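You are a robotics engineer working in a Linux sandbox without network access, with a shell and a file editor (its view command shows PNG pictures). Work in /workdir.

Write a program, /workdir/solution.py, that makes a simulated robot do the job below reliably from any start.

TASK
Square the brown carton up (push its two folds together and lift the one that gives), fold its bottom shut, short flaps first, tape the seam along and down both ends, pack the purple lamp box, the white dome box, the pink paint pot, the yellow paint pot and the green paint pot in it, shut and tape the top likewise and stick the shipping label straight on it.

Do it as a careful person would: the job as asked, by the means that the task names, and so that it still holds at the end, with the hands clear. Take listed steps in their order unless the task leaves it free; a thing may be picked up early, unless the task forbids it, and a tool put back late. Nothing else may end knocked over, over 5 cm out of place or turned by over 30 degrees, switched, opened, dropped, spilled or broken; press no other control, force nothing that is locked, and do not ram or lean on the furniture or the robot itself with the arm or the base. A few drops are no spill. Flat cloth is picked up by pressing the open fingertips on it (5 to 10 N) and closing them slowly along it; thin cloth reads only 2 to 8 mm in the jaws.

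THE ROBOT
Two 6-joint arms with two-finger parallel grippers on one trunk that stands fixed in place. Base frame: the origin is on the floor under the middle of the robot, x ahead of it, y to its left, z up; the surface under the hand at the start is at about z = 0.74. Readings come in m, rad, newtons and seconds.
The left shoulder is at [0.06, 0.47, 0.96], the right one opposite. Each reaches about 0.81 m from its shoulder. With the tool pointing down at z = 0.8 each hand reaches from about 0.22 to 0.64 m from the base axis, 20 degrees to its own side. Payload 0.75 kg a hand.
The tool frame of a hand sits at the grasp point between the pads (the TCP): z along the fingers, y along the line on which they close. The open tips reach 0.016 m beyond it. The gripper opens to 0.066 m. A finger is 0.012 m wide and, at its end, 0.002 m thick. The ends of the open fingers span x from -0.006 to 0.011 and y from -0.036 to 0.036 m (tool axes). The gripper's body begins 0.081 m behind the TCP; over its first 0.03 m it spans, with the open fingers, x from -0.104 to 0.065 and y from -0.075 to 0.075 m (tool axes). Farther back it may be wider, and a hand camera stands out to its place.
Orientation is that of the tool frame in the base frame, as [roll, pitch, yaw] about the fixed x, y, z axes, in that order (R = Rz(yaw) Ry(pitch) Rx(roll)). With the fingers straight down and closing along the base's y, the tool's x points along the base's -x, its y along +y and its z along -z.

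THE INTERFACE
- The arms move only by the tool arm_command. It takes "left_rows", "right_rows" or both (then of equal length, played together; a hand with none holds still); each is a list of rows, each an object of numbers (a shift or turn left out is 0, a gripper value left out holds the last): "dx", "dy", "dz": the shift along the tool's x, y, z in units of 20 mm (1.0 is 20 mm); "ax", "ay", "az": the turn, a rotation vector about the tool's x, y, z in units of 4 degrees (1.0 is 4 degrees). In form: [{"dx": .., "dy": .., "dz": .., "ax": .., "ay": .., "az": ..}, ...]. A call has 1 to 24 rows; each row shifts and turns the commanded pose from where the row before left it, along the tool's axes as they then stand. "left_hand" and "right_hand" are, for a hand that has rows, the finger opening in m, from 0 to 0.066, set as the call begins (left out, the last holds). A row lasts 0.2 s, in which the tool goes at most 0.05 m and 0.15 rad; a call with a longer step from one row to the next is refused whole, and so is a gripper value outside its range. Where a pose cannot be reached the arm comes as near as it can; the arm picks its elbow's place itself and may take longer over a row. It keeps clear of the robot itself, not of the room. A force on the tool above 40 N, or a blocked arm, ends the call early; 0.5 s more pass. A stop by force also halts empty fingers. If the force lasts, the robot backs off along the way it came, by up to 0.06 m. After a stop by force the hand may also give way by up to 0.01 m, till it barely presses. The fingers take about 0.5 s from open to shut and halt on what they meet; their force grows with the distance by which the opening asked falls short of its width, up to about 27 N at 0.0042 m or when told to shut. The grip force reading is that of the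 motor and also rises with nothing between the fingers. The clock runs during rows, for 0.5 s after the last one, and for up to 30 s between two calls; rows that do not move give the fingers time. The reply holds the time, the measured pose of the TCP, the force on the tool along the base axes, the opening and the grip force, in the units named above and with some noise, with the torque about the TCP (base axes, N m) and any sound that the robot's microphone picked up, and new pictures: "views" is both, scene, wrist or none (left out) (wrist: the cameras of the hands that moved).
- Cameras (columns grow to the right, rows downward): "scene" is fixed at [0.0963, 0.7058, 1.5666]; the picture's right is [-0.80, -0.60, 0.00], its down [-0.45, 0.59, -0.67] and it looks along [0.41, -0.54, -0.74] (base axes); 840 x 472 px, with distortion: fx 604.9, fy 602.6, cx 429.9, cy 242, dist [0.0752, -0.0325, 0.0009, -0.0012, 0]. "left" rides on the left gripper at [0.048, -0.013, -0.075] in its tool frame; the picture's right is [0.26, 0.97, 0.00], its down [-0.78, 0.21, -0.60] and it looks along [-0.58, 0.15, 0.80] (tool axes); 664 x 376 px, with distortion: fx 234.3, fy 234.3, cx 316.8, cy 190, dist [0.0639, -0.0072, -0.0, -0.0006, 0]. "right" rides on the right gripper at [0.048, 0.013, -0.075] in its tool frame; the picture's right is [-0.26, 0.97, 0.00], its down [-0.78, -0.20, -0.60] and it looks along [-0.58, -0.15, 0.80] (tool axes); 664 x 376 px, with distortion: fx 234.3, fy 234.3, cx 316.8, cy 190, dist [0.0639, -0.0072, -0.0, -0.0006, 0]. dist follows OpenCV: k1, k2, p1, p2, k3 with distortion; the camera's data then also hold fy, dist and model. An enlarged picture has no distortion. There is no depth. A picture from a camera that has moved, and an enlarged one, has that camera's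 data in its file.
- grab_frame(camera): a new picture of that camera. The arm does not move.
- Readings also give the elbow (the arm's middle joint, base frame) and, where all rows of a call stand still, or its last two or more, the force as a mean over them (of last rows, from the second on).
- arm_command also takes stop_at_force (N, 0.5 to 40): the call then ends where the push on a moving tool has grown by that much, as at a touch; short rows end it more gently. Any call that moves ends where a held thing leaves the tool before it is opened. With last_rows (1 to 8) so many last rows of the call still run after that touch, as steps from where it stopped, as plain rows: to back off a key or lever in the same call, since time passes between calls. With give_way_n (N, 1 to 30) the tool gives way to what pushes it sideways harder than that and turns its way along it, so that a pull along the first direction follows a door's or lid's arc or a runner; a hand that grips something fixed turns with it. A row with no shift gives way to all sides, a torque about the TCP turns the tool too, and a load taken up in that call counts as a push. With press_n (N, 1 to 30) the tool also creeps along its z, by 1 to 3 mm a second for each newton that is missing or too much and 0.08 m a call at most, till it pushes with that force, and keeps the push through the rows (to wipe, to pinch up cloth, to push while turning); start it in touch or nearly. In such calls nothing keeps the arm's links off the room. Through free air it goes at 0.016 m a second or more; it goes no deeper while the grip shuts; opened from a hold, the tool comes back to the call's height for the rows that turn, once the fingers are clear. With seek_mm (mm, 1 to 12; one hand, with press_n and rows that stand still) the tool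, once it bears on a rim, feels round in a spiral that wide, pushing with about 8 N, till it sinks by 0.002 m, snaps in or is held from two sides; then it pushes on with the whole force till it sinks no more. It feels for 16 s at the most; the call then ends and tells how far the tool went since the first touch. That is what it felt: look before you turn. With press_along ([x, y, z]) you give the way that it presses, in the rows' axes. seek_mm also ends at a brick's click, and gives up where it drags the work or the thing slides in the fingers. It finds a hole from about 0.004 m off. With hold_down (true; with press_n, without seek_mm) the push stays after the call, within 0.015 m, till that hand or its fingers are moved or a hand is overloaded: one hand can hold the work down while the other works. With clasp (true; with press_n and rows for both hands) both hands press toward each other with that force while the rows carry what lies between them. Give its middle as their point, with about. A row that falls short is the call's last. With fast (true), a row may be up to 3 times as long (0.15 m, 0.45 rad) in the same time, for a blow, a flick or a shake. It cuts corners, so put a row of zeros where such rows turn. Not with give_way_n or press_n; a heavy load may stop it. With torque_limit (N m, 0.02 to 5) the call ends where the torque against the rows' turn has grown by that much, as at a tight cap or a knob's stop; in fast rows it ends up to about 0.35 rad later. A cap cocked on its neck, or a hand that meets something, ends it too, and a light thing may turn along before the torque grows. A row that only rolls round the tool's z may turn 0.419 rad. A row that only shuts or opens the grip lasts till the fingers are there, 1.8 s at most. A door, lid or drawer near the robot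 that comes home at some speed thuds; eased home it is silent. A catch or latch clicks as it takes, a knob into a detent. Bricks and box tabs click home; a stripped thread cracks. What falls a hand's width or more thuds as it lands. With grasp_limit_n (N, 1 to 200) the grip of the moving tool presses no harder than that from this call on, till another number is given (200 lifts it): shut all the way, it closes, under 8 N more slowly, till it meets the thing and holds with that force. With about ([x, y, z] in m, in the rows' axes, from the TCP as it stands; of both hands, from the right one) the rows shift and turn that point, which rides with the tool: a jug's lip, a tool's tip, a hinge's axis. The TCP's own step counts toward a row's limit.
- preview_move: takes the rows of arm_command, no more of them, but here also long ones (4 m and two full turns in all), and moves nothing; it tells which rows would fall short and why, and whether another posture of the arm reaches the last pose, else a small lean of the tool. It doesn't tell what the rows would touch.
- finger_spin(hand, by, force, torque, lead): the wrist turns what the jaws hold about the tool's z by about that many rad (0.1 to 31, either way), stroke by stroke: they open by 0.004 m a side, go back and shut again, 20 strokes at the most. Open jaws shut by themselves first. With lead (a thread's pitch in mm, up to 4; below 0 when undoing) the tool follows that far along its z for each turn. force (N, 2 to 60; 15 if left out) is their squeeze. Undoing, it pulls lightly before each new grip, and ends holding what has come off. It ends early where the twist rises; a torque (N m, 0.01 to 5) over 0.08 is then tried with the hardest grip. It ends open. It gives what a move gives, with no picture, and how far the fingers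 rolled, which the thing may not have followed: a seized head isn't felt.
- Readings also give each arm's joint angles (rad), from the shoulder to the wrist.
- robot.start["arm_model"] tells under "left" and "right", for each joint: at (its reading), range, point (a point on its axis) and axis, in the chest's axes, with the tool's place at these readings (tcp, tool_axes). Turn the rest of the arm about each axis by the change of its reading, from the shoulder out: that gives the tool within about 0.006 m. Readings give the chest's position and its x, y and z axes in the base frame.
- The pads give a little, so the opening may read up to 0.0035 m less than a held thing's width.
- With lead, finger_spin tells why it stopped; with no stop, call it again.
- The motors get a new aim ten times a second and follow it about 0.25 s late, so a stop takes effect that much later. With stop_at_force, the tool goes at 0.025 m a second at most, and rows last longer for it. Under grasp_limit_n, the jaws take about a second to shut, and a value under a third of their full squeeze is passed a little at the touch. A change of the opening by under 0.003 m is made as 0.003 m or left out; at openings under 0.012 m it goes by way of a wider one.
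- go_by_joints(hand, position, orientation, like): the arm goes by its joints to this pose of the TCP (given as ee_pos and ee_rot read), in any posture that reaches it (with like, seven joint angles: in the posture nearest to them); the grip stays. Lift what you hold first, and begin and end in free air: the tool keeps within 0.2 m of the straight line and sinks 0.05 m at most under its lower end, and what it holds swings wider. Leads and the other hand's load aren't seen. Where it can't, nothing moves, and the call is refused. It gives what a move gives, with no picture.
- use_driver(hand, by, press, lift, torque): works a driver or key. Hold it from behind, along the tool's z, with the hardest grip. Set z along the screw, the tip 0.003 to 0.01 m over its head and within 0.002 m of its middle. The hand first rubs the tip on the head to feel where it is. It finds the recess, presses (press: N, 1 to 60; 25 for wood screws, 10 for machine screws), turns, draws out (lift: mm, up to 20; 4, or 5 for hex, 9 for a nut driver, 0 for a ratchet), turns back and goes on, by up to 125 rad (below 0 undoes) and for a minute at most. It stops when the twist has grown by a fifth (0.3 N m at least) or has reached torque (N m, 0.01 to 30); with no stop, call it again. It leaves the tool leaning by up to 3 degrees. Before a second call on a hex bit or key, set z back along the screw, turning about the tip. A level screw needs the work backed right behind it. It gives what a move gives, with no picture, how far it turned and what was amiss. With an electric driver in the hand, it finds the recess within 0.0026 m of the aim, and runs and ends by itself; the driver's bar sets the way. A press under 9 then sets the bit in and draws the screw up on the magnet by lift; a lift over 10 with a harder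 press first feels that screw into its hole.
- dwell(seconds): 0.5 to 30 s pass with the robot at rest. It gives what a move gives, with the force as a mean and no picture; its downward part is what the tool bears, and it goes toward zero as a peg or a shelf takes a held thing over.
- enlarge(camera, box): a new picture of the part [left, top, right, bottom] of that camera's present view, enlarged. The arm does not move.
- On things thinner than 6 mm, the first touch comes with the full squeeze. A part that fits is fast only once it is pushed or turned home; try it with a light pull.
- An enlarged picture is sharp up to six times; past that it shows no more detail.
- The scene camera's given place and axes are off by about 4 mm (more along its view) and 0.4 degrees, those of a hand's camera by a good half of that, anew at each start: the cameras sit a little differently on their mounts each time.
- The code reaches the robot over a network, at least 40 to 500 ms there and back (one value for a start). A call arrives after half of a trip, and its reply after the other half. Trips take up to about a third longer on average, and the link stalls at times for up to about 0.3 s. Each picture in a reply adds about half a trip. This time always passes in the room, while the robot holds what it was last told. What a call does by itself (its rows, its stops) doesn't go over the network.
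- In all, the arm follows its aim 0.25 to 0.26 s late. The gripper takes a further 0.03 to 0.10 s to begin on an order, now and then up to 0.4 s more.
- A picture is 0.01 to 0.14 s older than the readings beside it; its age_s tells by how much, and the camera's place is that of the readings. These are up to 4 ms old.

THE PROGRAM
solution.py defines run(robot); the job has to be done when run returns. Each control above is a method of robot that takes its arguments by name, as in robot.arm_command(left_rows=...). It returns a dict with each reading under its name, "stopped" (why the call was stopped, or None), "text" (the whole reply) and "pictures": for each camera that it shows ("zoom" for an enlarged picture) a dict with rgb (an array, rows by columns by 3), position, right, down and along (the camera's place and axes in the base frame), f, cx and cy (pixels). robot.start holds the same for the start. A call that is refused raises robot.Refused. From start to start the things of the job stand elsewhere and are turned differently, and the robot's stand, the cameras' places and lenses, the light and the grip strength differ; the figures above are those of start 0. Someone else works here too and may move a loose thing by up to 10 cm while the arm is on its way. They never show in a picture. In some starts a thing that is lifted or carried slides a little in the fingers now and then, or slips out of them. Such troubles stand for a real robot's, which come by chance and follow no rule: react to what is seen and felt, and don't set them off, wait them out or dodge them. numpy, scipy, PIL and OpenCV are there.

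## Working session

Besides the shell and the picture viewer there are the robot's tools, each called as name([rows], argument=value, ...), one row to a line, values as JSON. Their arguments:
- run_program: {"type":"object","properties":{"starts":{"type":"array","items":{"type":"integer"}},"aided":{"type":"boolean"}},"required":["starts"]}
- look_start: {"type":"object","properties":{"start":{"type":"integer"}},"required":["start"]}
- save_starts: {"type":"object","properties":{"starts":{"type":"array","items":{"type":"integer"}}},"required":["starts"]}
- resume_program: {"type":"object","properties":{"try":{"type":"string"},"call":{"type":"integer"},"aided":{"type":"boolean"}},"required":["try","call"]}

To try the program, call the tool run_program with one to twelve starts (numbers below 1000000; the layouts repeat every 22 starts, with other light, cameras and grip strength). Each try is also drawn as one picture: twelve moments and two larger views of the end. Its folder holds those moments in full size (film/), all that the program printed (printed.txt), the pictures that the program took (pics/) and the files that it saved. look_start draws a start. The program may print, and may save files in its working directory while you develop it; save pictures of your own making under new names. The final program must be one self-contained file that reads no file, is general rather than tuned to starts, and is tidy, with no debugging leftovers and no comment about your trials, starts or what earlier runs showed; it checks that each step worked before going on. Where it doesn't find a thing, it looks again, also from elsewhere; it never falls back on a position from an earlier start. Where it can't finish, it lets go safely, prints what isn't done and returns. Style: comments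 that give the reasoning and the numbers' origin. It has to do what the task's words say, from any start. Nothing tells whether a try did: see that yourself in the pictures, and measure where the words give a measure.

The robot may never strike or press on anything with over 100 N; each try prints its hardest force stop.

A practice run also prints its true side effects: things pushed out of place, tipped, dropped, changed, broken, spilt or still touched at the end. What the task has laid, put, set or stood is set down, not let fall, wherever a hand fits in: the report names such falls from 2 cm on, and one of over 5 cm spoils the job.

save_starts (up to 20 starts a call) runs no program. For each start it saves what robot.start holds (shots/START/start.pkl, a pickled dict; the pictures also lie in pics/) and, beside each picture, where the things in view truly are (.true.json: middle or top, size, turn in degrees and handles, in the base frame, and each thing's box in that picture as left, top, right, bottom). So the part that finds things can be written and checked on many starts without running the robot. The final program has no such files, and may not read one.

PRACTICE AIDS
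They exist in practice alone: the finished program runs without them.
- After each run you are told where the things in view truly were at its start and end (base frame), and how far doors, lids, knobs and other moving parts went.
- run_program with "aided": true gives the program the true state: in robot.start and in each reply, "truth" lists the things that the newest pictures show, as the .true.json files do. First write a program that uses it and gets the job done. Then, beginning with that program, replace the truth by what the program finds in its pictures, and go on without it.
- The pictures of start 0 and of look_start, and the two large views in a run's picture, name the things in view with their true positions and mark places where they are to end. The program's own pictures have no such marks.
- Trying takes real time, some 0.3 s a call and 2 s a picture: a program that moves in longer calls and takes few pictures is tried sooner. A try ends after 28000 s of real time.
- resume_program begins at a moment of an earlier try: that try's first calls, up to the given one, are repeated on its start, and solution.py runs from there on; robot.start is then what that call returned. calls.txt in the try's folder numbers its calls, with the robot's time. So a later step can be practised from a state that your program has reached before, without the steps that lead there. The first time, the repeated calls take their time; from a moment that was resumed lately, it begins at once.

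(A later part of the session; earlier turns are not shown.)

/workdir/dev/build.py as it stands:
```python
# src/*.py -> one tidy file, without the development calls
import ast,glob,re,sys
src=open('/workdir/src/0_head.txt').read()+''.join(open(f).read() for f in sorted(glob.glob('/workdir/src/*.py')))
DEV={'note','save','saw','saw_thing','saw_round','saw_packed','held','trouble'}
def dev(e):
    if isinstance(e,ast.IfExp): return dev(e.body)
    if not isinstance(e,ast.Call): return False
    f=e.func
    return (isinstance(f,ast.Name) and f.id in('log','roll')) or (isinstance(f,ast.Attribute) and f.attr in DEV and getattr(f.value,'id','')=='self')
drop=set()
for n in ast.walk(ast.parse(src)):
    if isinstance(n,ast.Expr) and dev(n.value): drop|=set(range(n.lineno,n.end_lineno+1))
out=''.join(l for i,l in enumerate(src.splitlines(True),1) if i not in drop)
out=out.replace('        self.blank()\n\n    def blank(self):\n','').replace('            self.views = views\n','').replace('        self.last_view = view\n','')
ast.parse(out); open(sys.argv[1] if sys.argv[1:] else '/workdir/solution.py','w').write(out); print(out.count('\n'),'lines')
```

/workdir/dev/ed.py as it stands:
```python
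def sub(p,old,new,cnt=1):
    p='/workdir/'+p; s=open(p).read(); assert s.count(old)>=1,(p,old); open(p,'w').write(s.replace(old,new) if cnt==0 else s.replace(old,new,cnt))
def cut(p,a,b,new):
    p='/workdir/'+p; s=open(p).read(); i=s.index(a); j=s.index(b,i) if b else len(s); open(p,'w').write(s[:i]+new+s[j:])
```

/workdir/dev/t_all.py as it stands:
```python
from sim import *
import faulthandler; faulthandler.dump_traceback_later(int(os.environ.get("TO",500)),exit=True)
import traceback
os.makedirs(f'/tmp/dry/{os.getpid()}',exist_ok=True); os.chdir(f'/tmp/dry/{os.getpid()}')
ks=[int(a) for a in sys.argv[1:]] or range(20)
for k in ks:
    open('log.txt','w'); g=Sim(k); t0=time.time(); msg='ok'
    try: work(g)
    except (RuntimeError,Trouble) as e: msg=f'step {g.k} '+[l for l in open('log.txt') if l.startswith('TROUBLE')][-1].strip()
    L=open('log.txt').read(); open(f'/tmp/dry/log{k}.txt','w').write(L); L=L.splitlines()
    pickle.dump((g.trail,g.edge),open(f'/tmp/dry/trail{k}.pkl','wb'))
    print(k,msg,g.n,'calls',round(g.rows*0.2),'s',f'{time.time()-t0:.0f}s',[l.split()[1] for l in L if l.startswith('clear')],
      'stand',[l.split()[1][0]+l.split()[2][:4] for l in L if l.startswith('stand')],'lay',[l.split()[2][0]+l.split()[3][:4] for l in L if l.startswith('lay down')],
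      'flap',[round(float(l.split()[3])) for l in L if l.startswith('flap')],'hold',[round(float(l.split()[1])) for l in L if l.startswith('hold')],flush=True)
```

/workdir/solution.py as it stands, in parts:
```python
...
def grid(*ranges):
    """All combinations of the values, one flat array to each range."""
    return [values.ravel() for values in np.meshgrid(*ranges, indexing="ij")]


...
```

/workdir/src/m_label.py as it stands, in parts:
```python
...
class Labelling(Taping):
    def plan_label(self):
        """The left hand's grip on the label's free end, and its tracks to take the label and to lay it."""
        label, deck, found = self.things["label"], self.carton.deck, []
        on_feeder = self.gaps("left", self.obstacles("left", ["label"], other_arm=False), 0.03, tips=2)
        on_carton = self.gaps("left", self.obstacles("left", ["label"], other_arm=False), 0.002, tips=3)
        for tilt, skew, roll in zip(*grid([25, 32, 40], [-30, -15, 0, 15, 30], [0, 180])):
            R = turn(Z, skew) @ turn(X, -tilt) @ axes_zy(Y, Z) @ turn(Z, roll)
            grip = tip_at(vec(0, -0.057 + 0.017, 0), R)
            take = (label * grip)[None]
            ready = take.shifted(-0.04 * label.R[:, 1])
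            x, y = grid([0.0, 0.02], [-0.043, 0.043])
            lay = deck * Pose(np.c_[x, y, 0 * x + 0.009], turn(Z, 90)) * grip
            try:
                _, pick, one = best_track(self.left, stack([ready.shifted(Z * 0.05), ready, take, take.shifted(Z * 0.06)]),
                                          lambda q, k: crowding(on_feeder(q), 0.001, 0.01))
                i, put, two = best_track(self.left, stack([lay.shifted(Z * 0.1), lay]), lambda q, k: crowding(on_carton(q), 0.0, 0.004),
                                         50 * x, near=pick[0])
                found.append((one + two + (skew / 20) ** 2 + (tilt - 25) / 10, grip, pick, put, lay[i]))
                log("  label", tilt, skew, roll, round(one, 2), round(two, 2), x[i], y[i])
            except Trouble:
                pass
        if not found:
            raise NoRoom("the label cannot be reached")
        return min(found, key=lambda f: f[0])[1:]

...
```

View /workdir/v/m1.png

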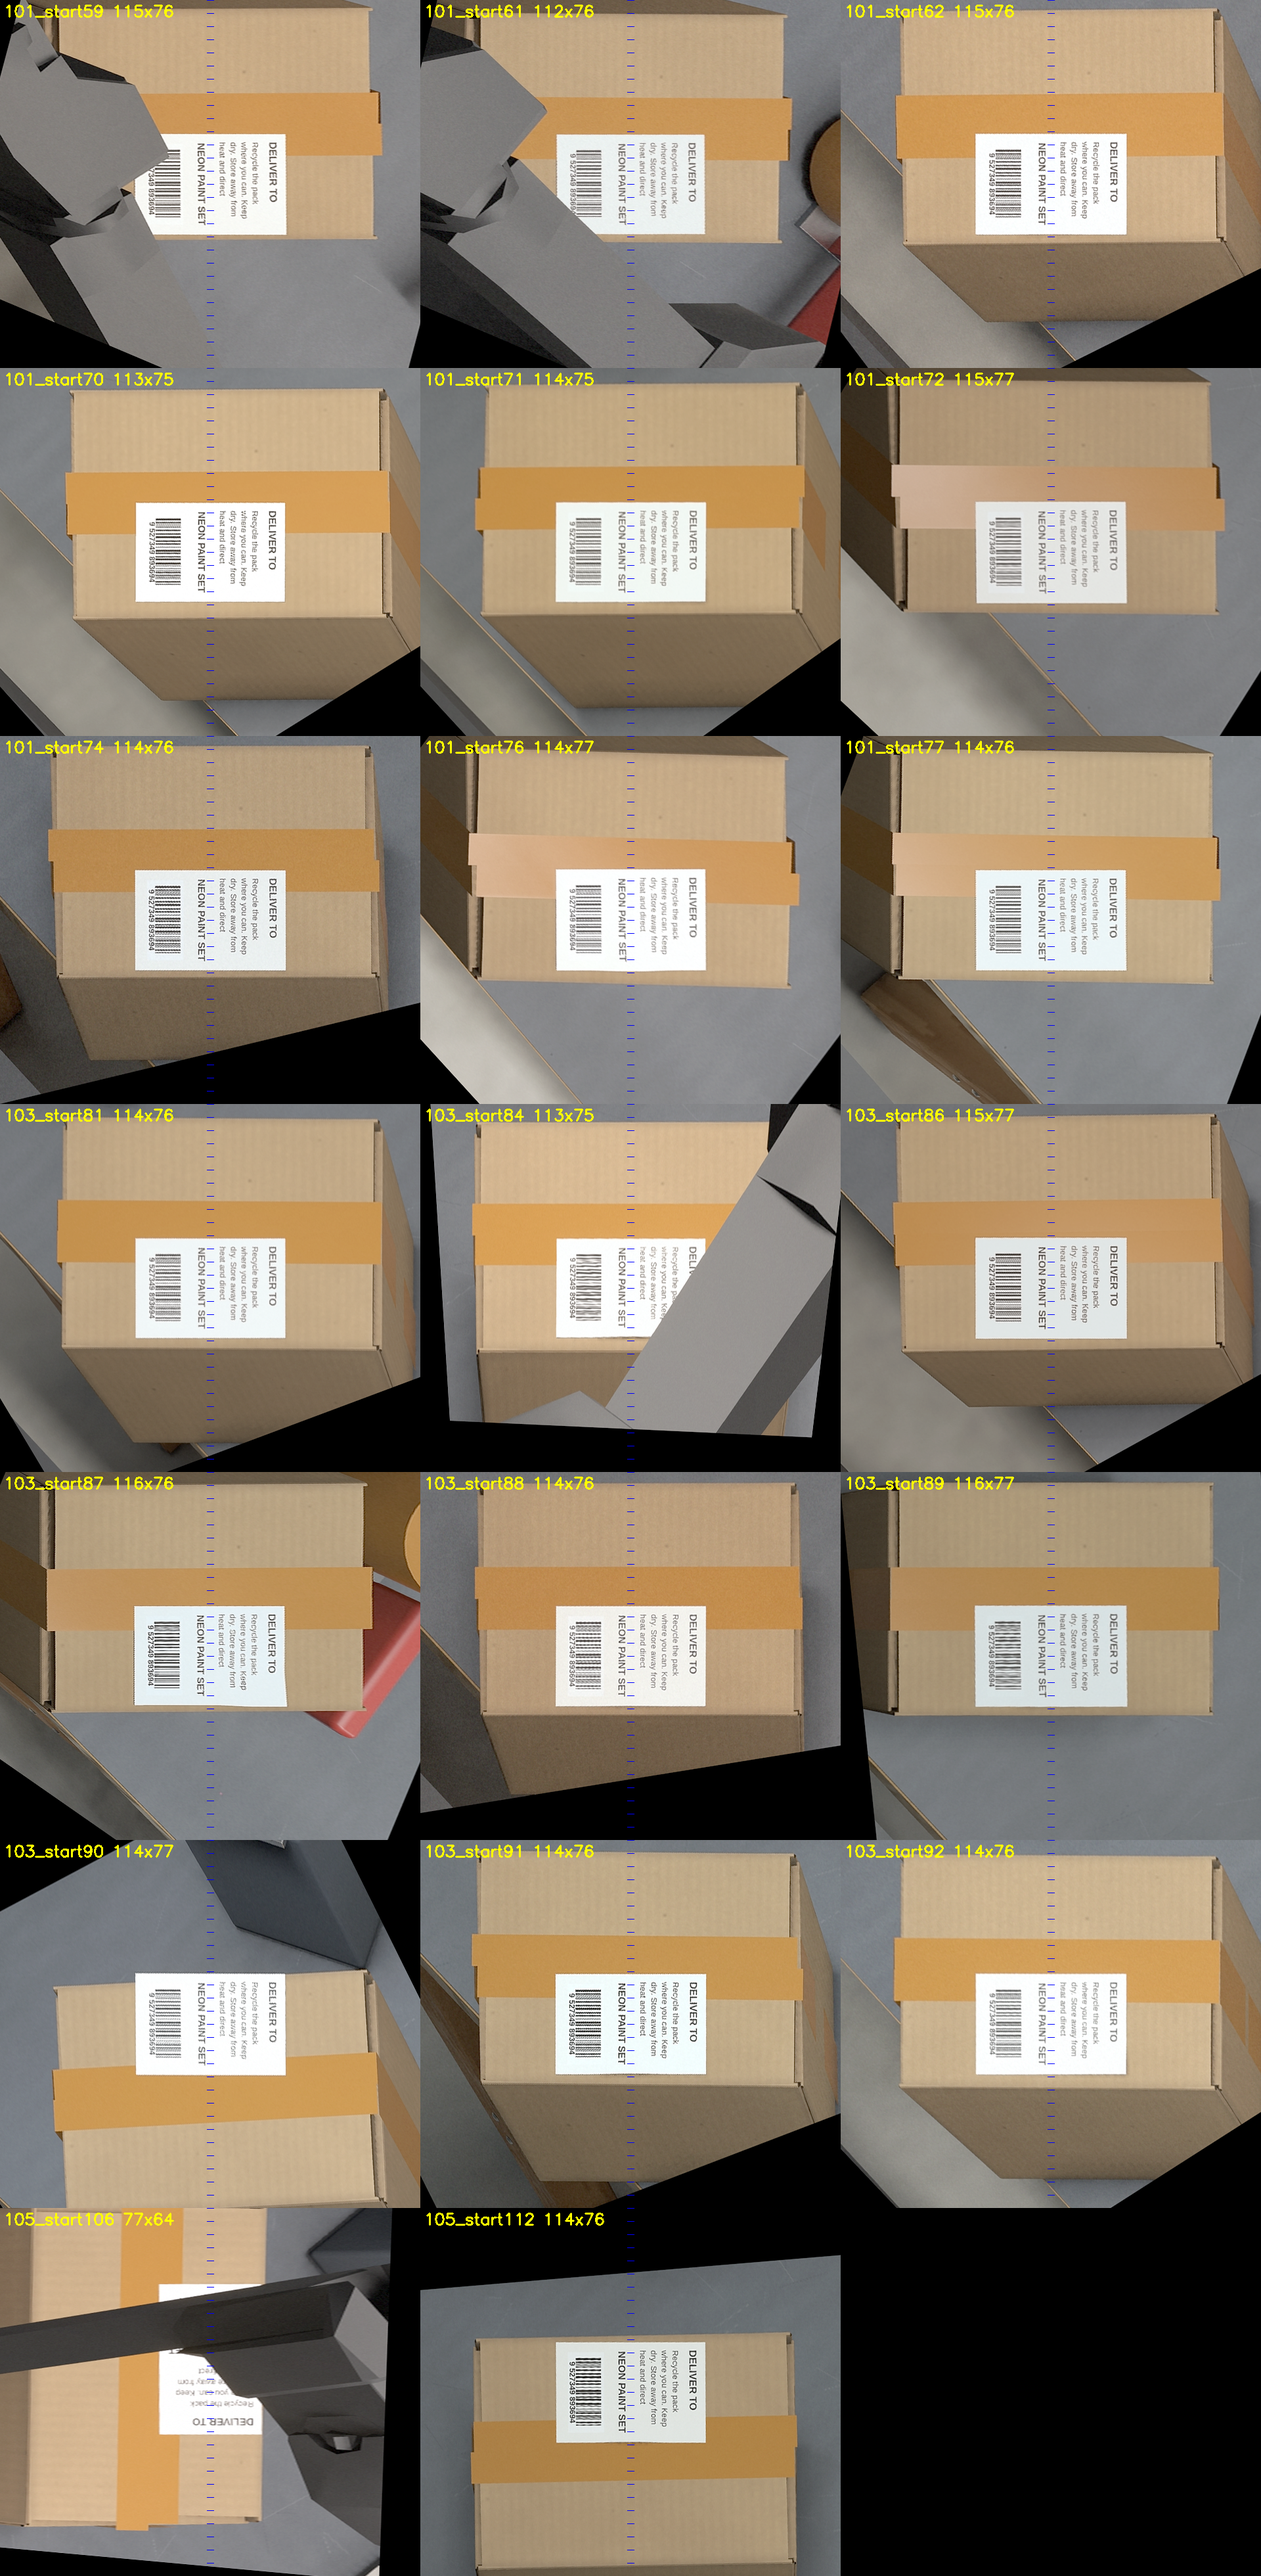

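```bash
cd /workdir/dev; cat > /tmp/e2.py <<'E'
from ed import sub
sub('src/m_label.py', '''            x, y = grid([0.0, 0.02], [-0.043, 0.043])
''', '''            # It goes in the middle of a long flap, as on the instruction sheet. Over the far one the arm overshoots by 4 mm.
            x, y = grid([0.0, 0.02], [-0.039, 0.043])
''')
E
PYTHONPATH=. python /tmp/e2.py; cd ..; python dev/build.py; python dev/lint.py; diff bak/0151/solution.py solution.py | head -60; (timeout 200 python dev/t_all.py 2 & timeout 200 python dev/t_all.py 9; wait)
```

```text
2706 lines
unused globals {'run'}
attrs never read set()
methods never used set()
self attrs undefined set()
longest line 148
1420a1421,1428
>     def look_down(self, hand, place, heights):
>         """A picture from straight above a place, past the open fingers."""
>         height, roll = grid(heights, np.arange(0, 360, 15))
>         poses = place * Pose(np.outer(height, Z), turn(Z, roll) @ DOWN @ turn(Y, 14)) * Pose(-CAMERA)
>         gaps = self.gaps(hand, self.obstacles(hand), OPEN)
>         self.go(hand, best_track(self.arms[hand], poses[:, None], lambda q, k: crowding(gaps(q)), near=self.arms[hand].q)[1][0], OPEN)
>         return self.look(hand)
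> 
1527c1535
<         """Look for a thing from everywhere."""
---
>         """Look for a thing from everywhere, and in the end from straight above each part of the table, the likeliest first."""
1535a1544,1549
>             # From 0.33 m up, a strip of the table 0.12 m wide shows beyond the fingers, so these looks overlap.
>             spots = np.stack(grid(np.arange(0.27, 0.61, 0.11), np.arange(0.18, 0.63, 0.11) * -SENSE[hand], [TABLE]), -1)
>             for spot in sorted(spots, key=lambda spot: np.linalg.norm(spot - last.p) if last else spot[0]):
>                 if not found:
>                     with suppress(Trouble):
>                         found = find_thing(name, [self.look_down(hand, Pose(spot), (0.33, 0.36))], last, may_lie=bool(last))
1732c1746
<         """Look straight down into the carton, past the open fingers, and measure what is in it."""
---
>         """Look down into the carton and measure what is in it."""
1734,1738c1748
<         height, roll = grid([0.2, 0.23], np.arange(0, 360, 15))
<         poses = deck * Pose(np.outer(height, Z), turn(Z, roll) @ DOWN @ turn(Y, 14)) * Pose(-CAMERA)
<         gaps = self.gaps(hand, self.obstacles(hand), OPEN)
<         self.go(hand, best_track(self.arms[hand], poses[:, None], lambda q, k: crowding(gaps(q)), near=self.arms[hand].q)[1][0], OPEN)
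<         view = self.look(hand)
---
>         view = self.look_down(hand, deck, (0.2, 0.23))
2533c2543,2544
<             x, y = grid([0.0, 0.02], [-0.043, 0.043])
---
>             # It goes in the middle of a long flap, as on the instruction sheet. Over the far one the arm overshoots by 4 mm.
>             x, y = grid([0.0, 0.02], [-0.039, 0.043])
9 ok 393 calls 761 s 69s ['lamp', 'pink'] stand ['l6.40', 'l0.41'] lay ['l2.63'] flap [8, 7, 1, 1, 5, 6, 1, 1, 1, 2] hold [0, 1, 0, 0, 0, 1, 0, 0, 0]
2 ok 375 calls 718 s 70s ['lamp', 'green'] stand ['l6.29', 'l0.39'] lay ['l2.48'] flap [8, 7, 1, 1, 5, 6, 1, 1, 1, 2] hold [0, 1, 0, 1, 0, 1, 0, 0, 0]
```

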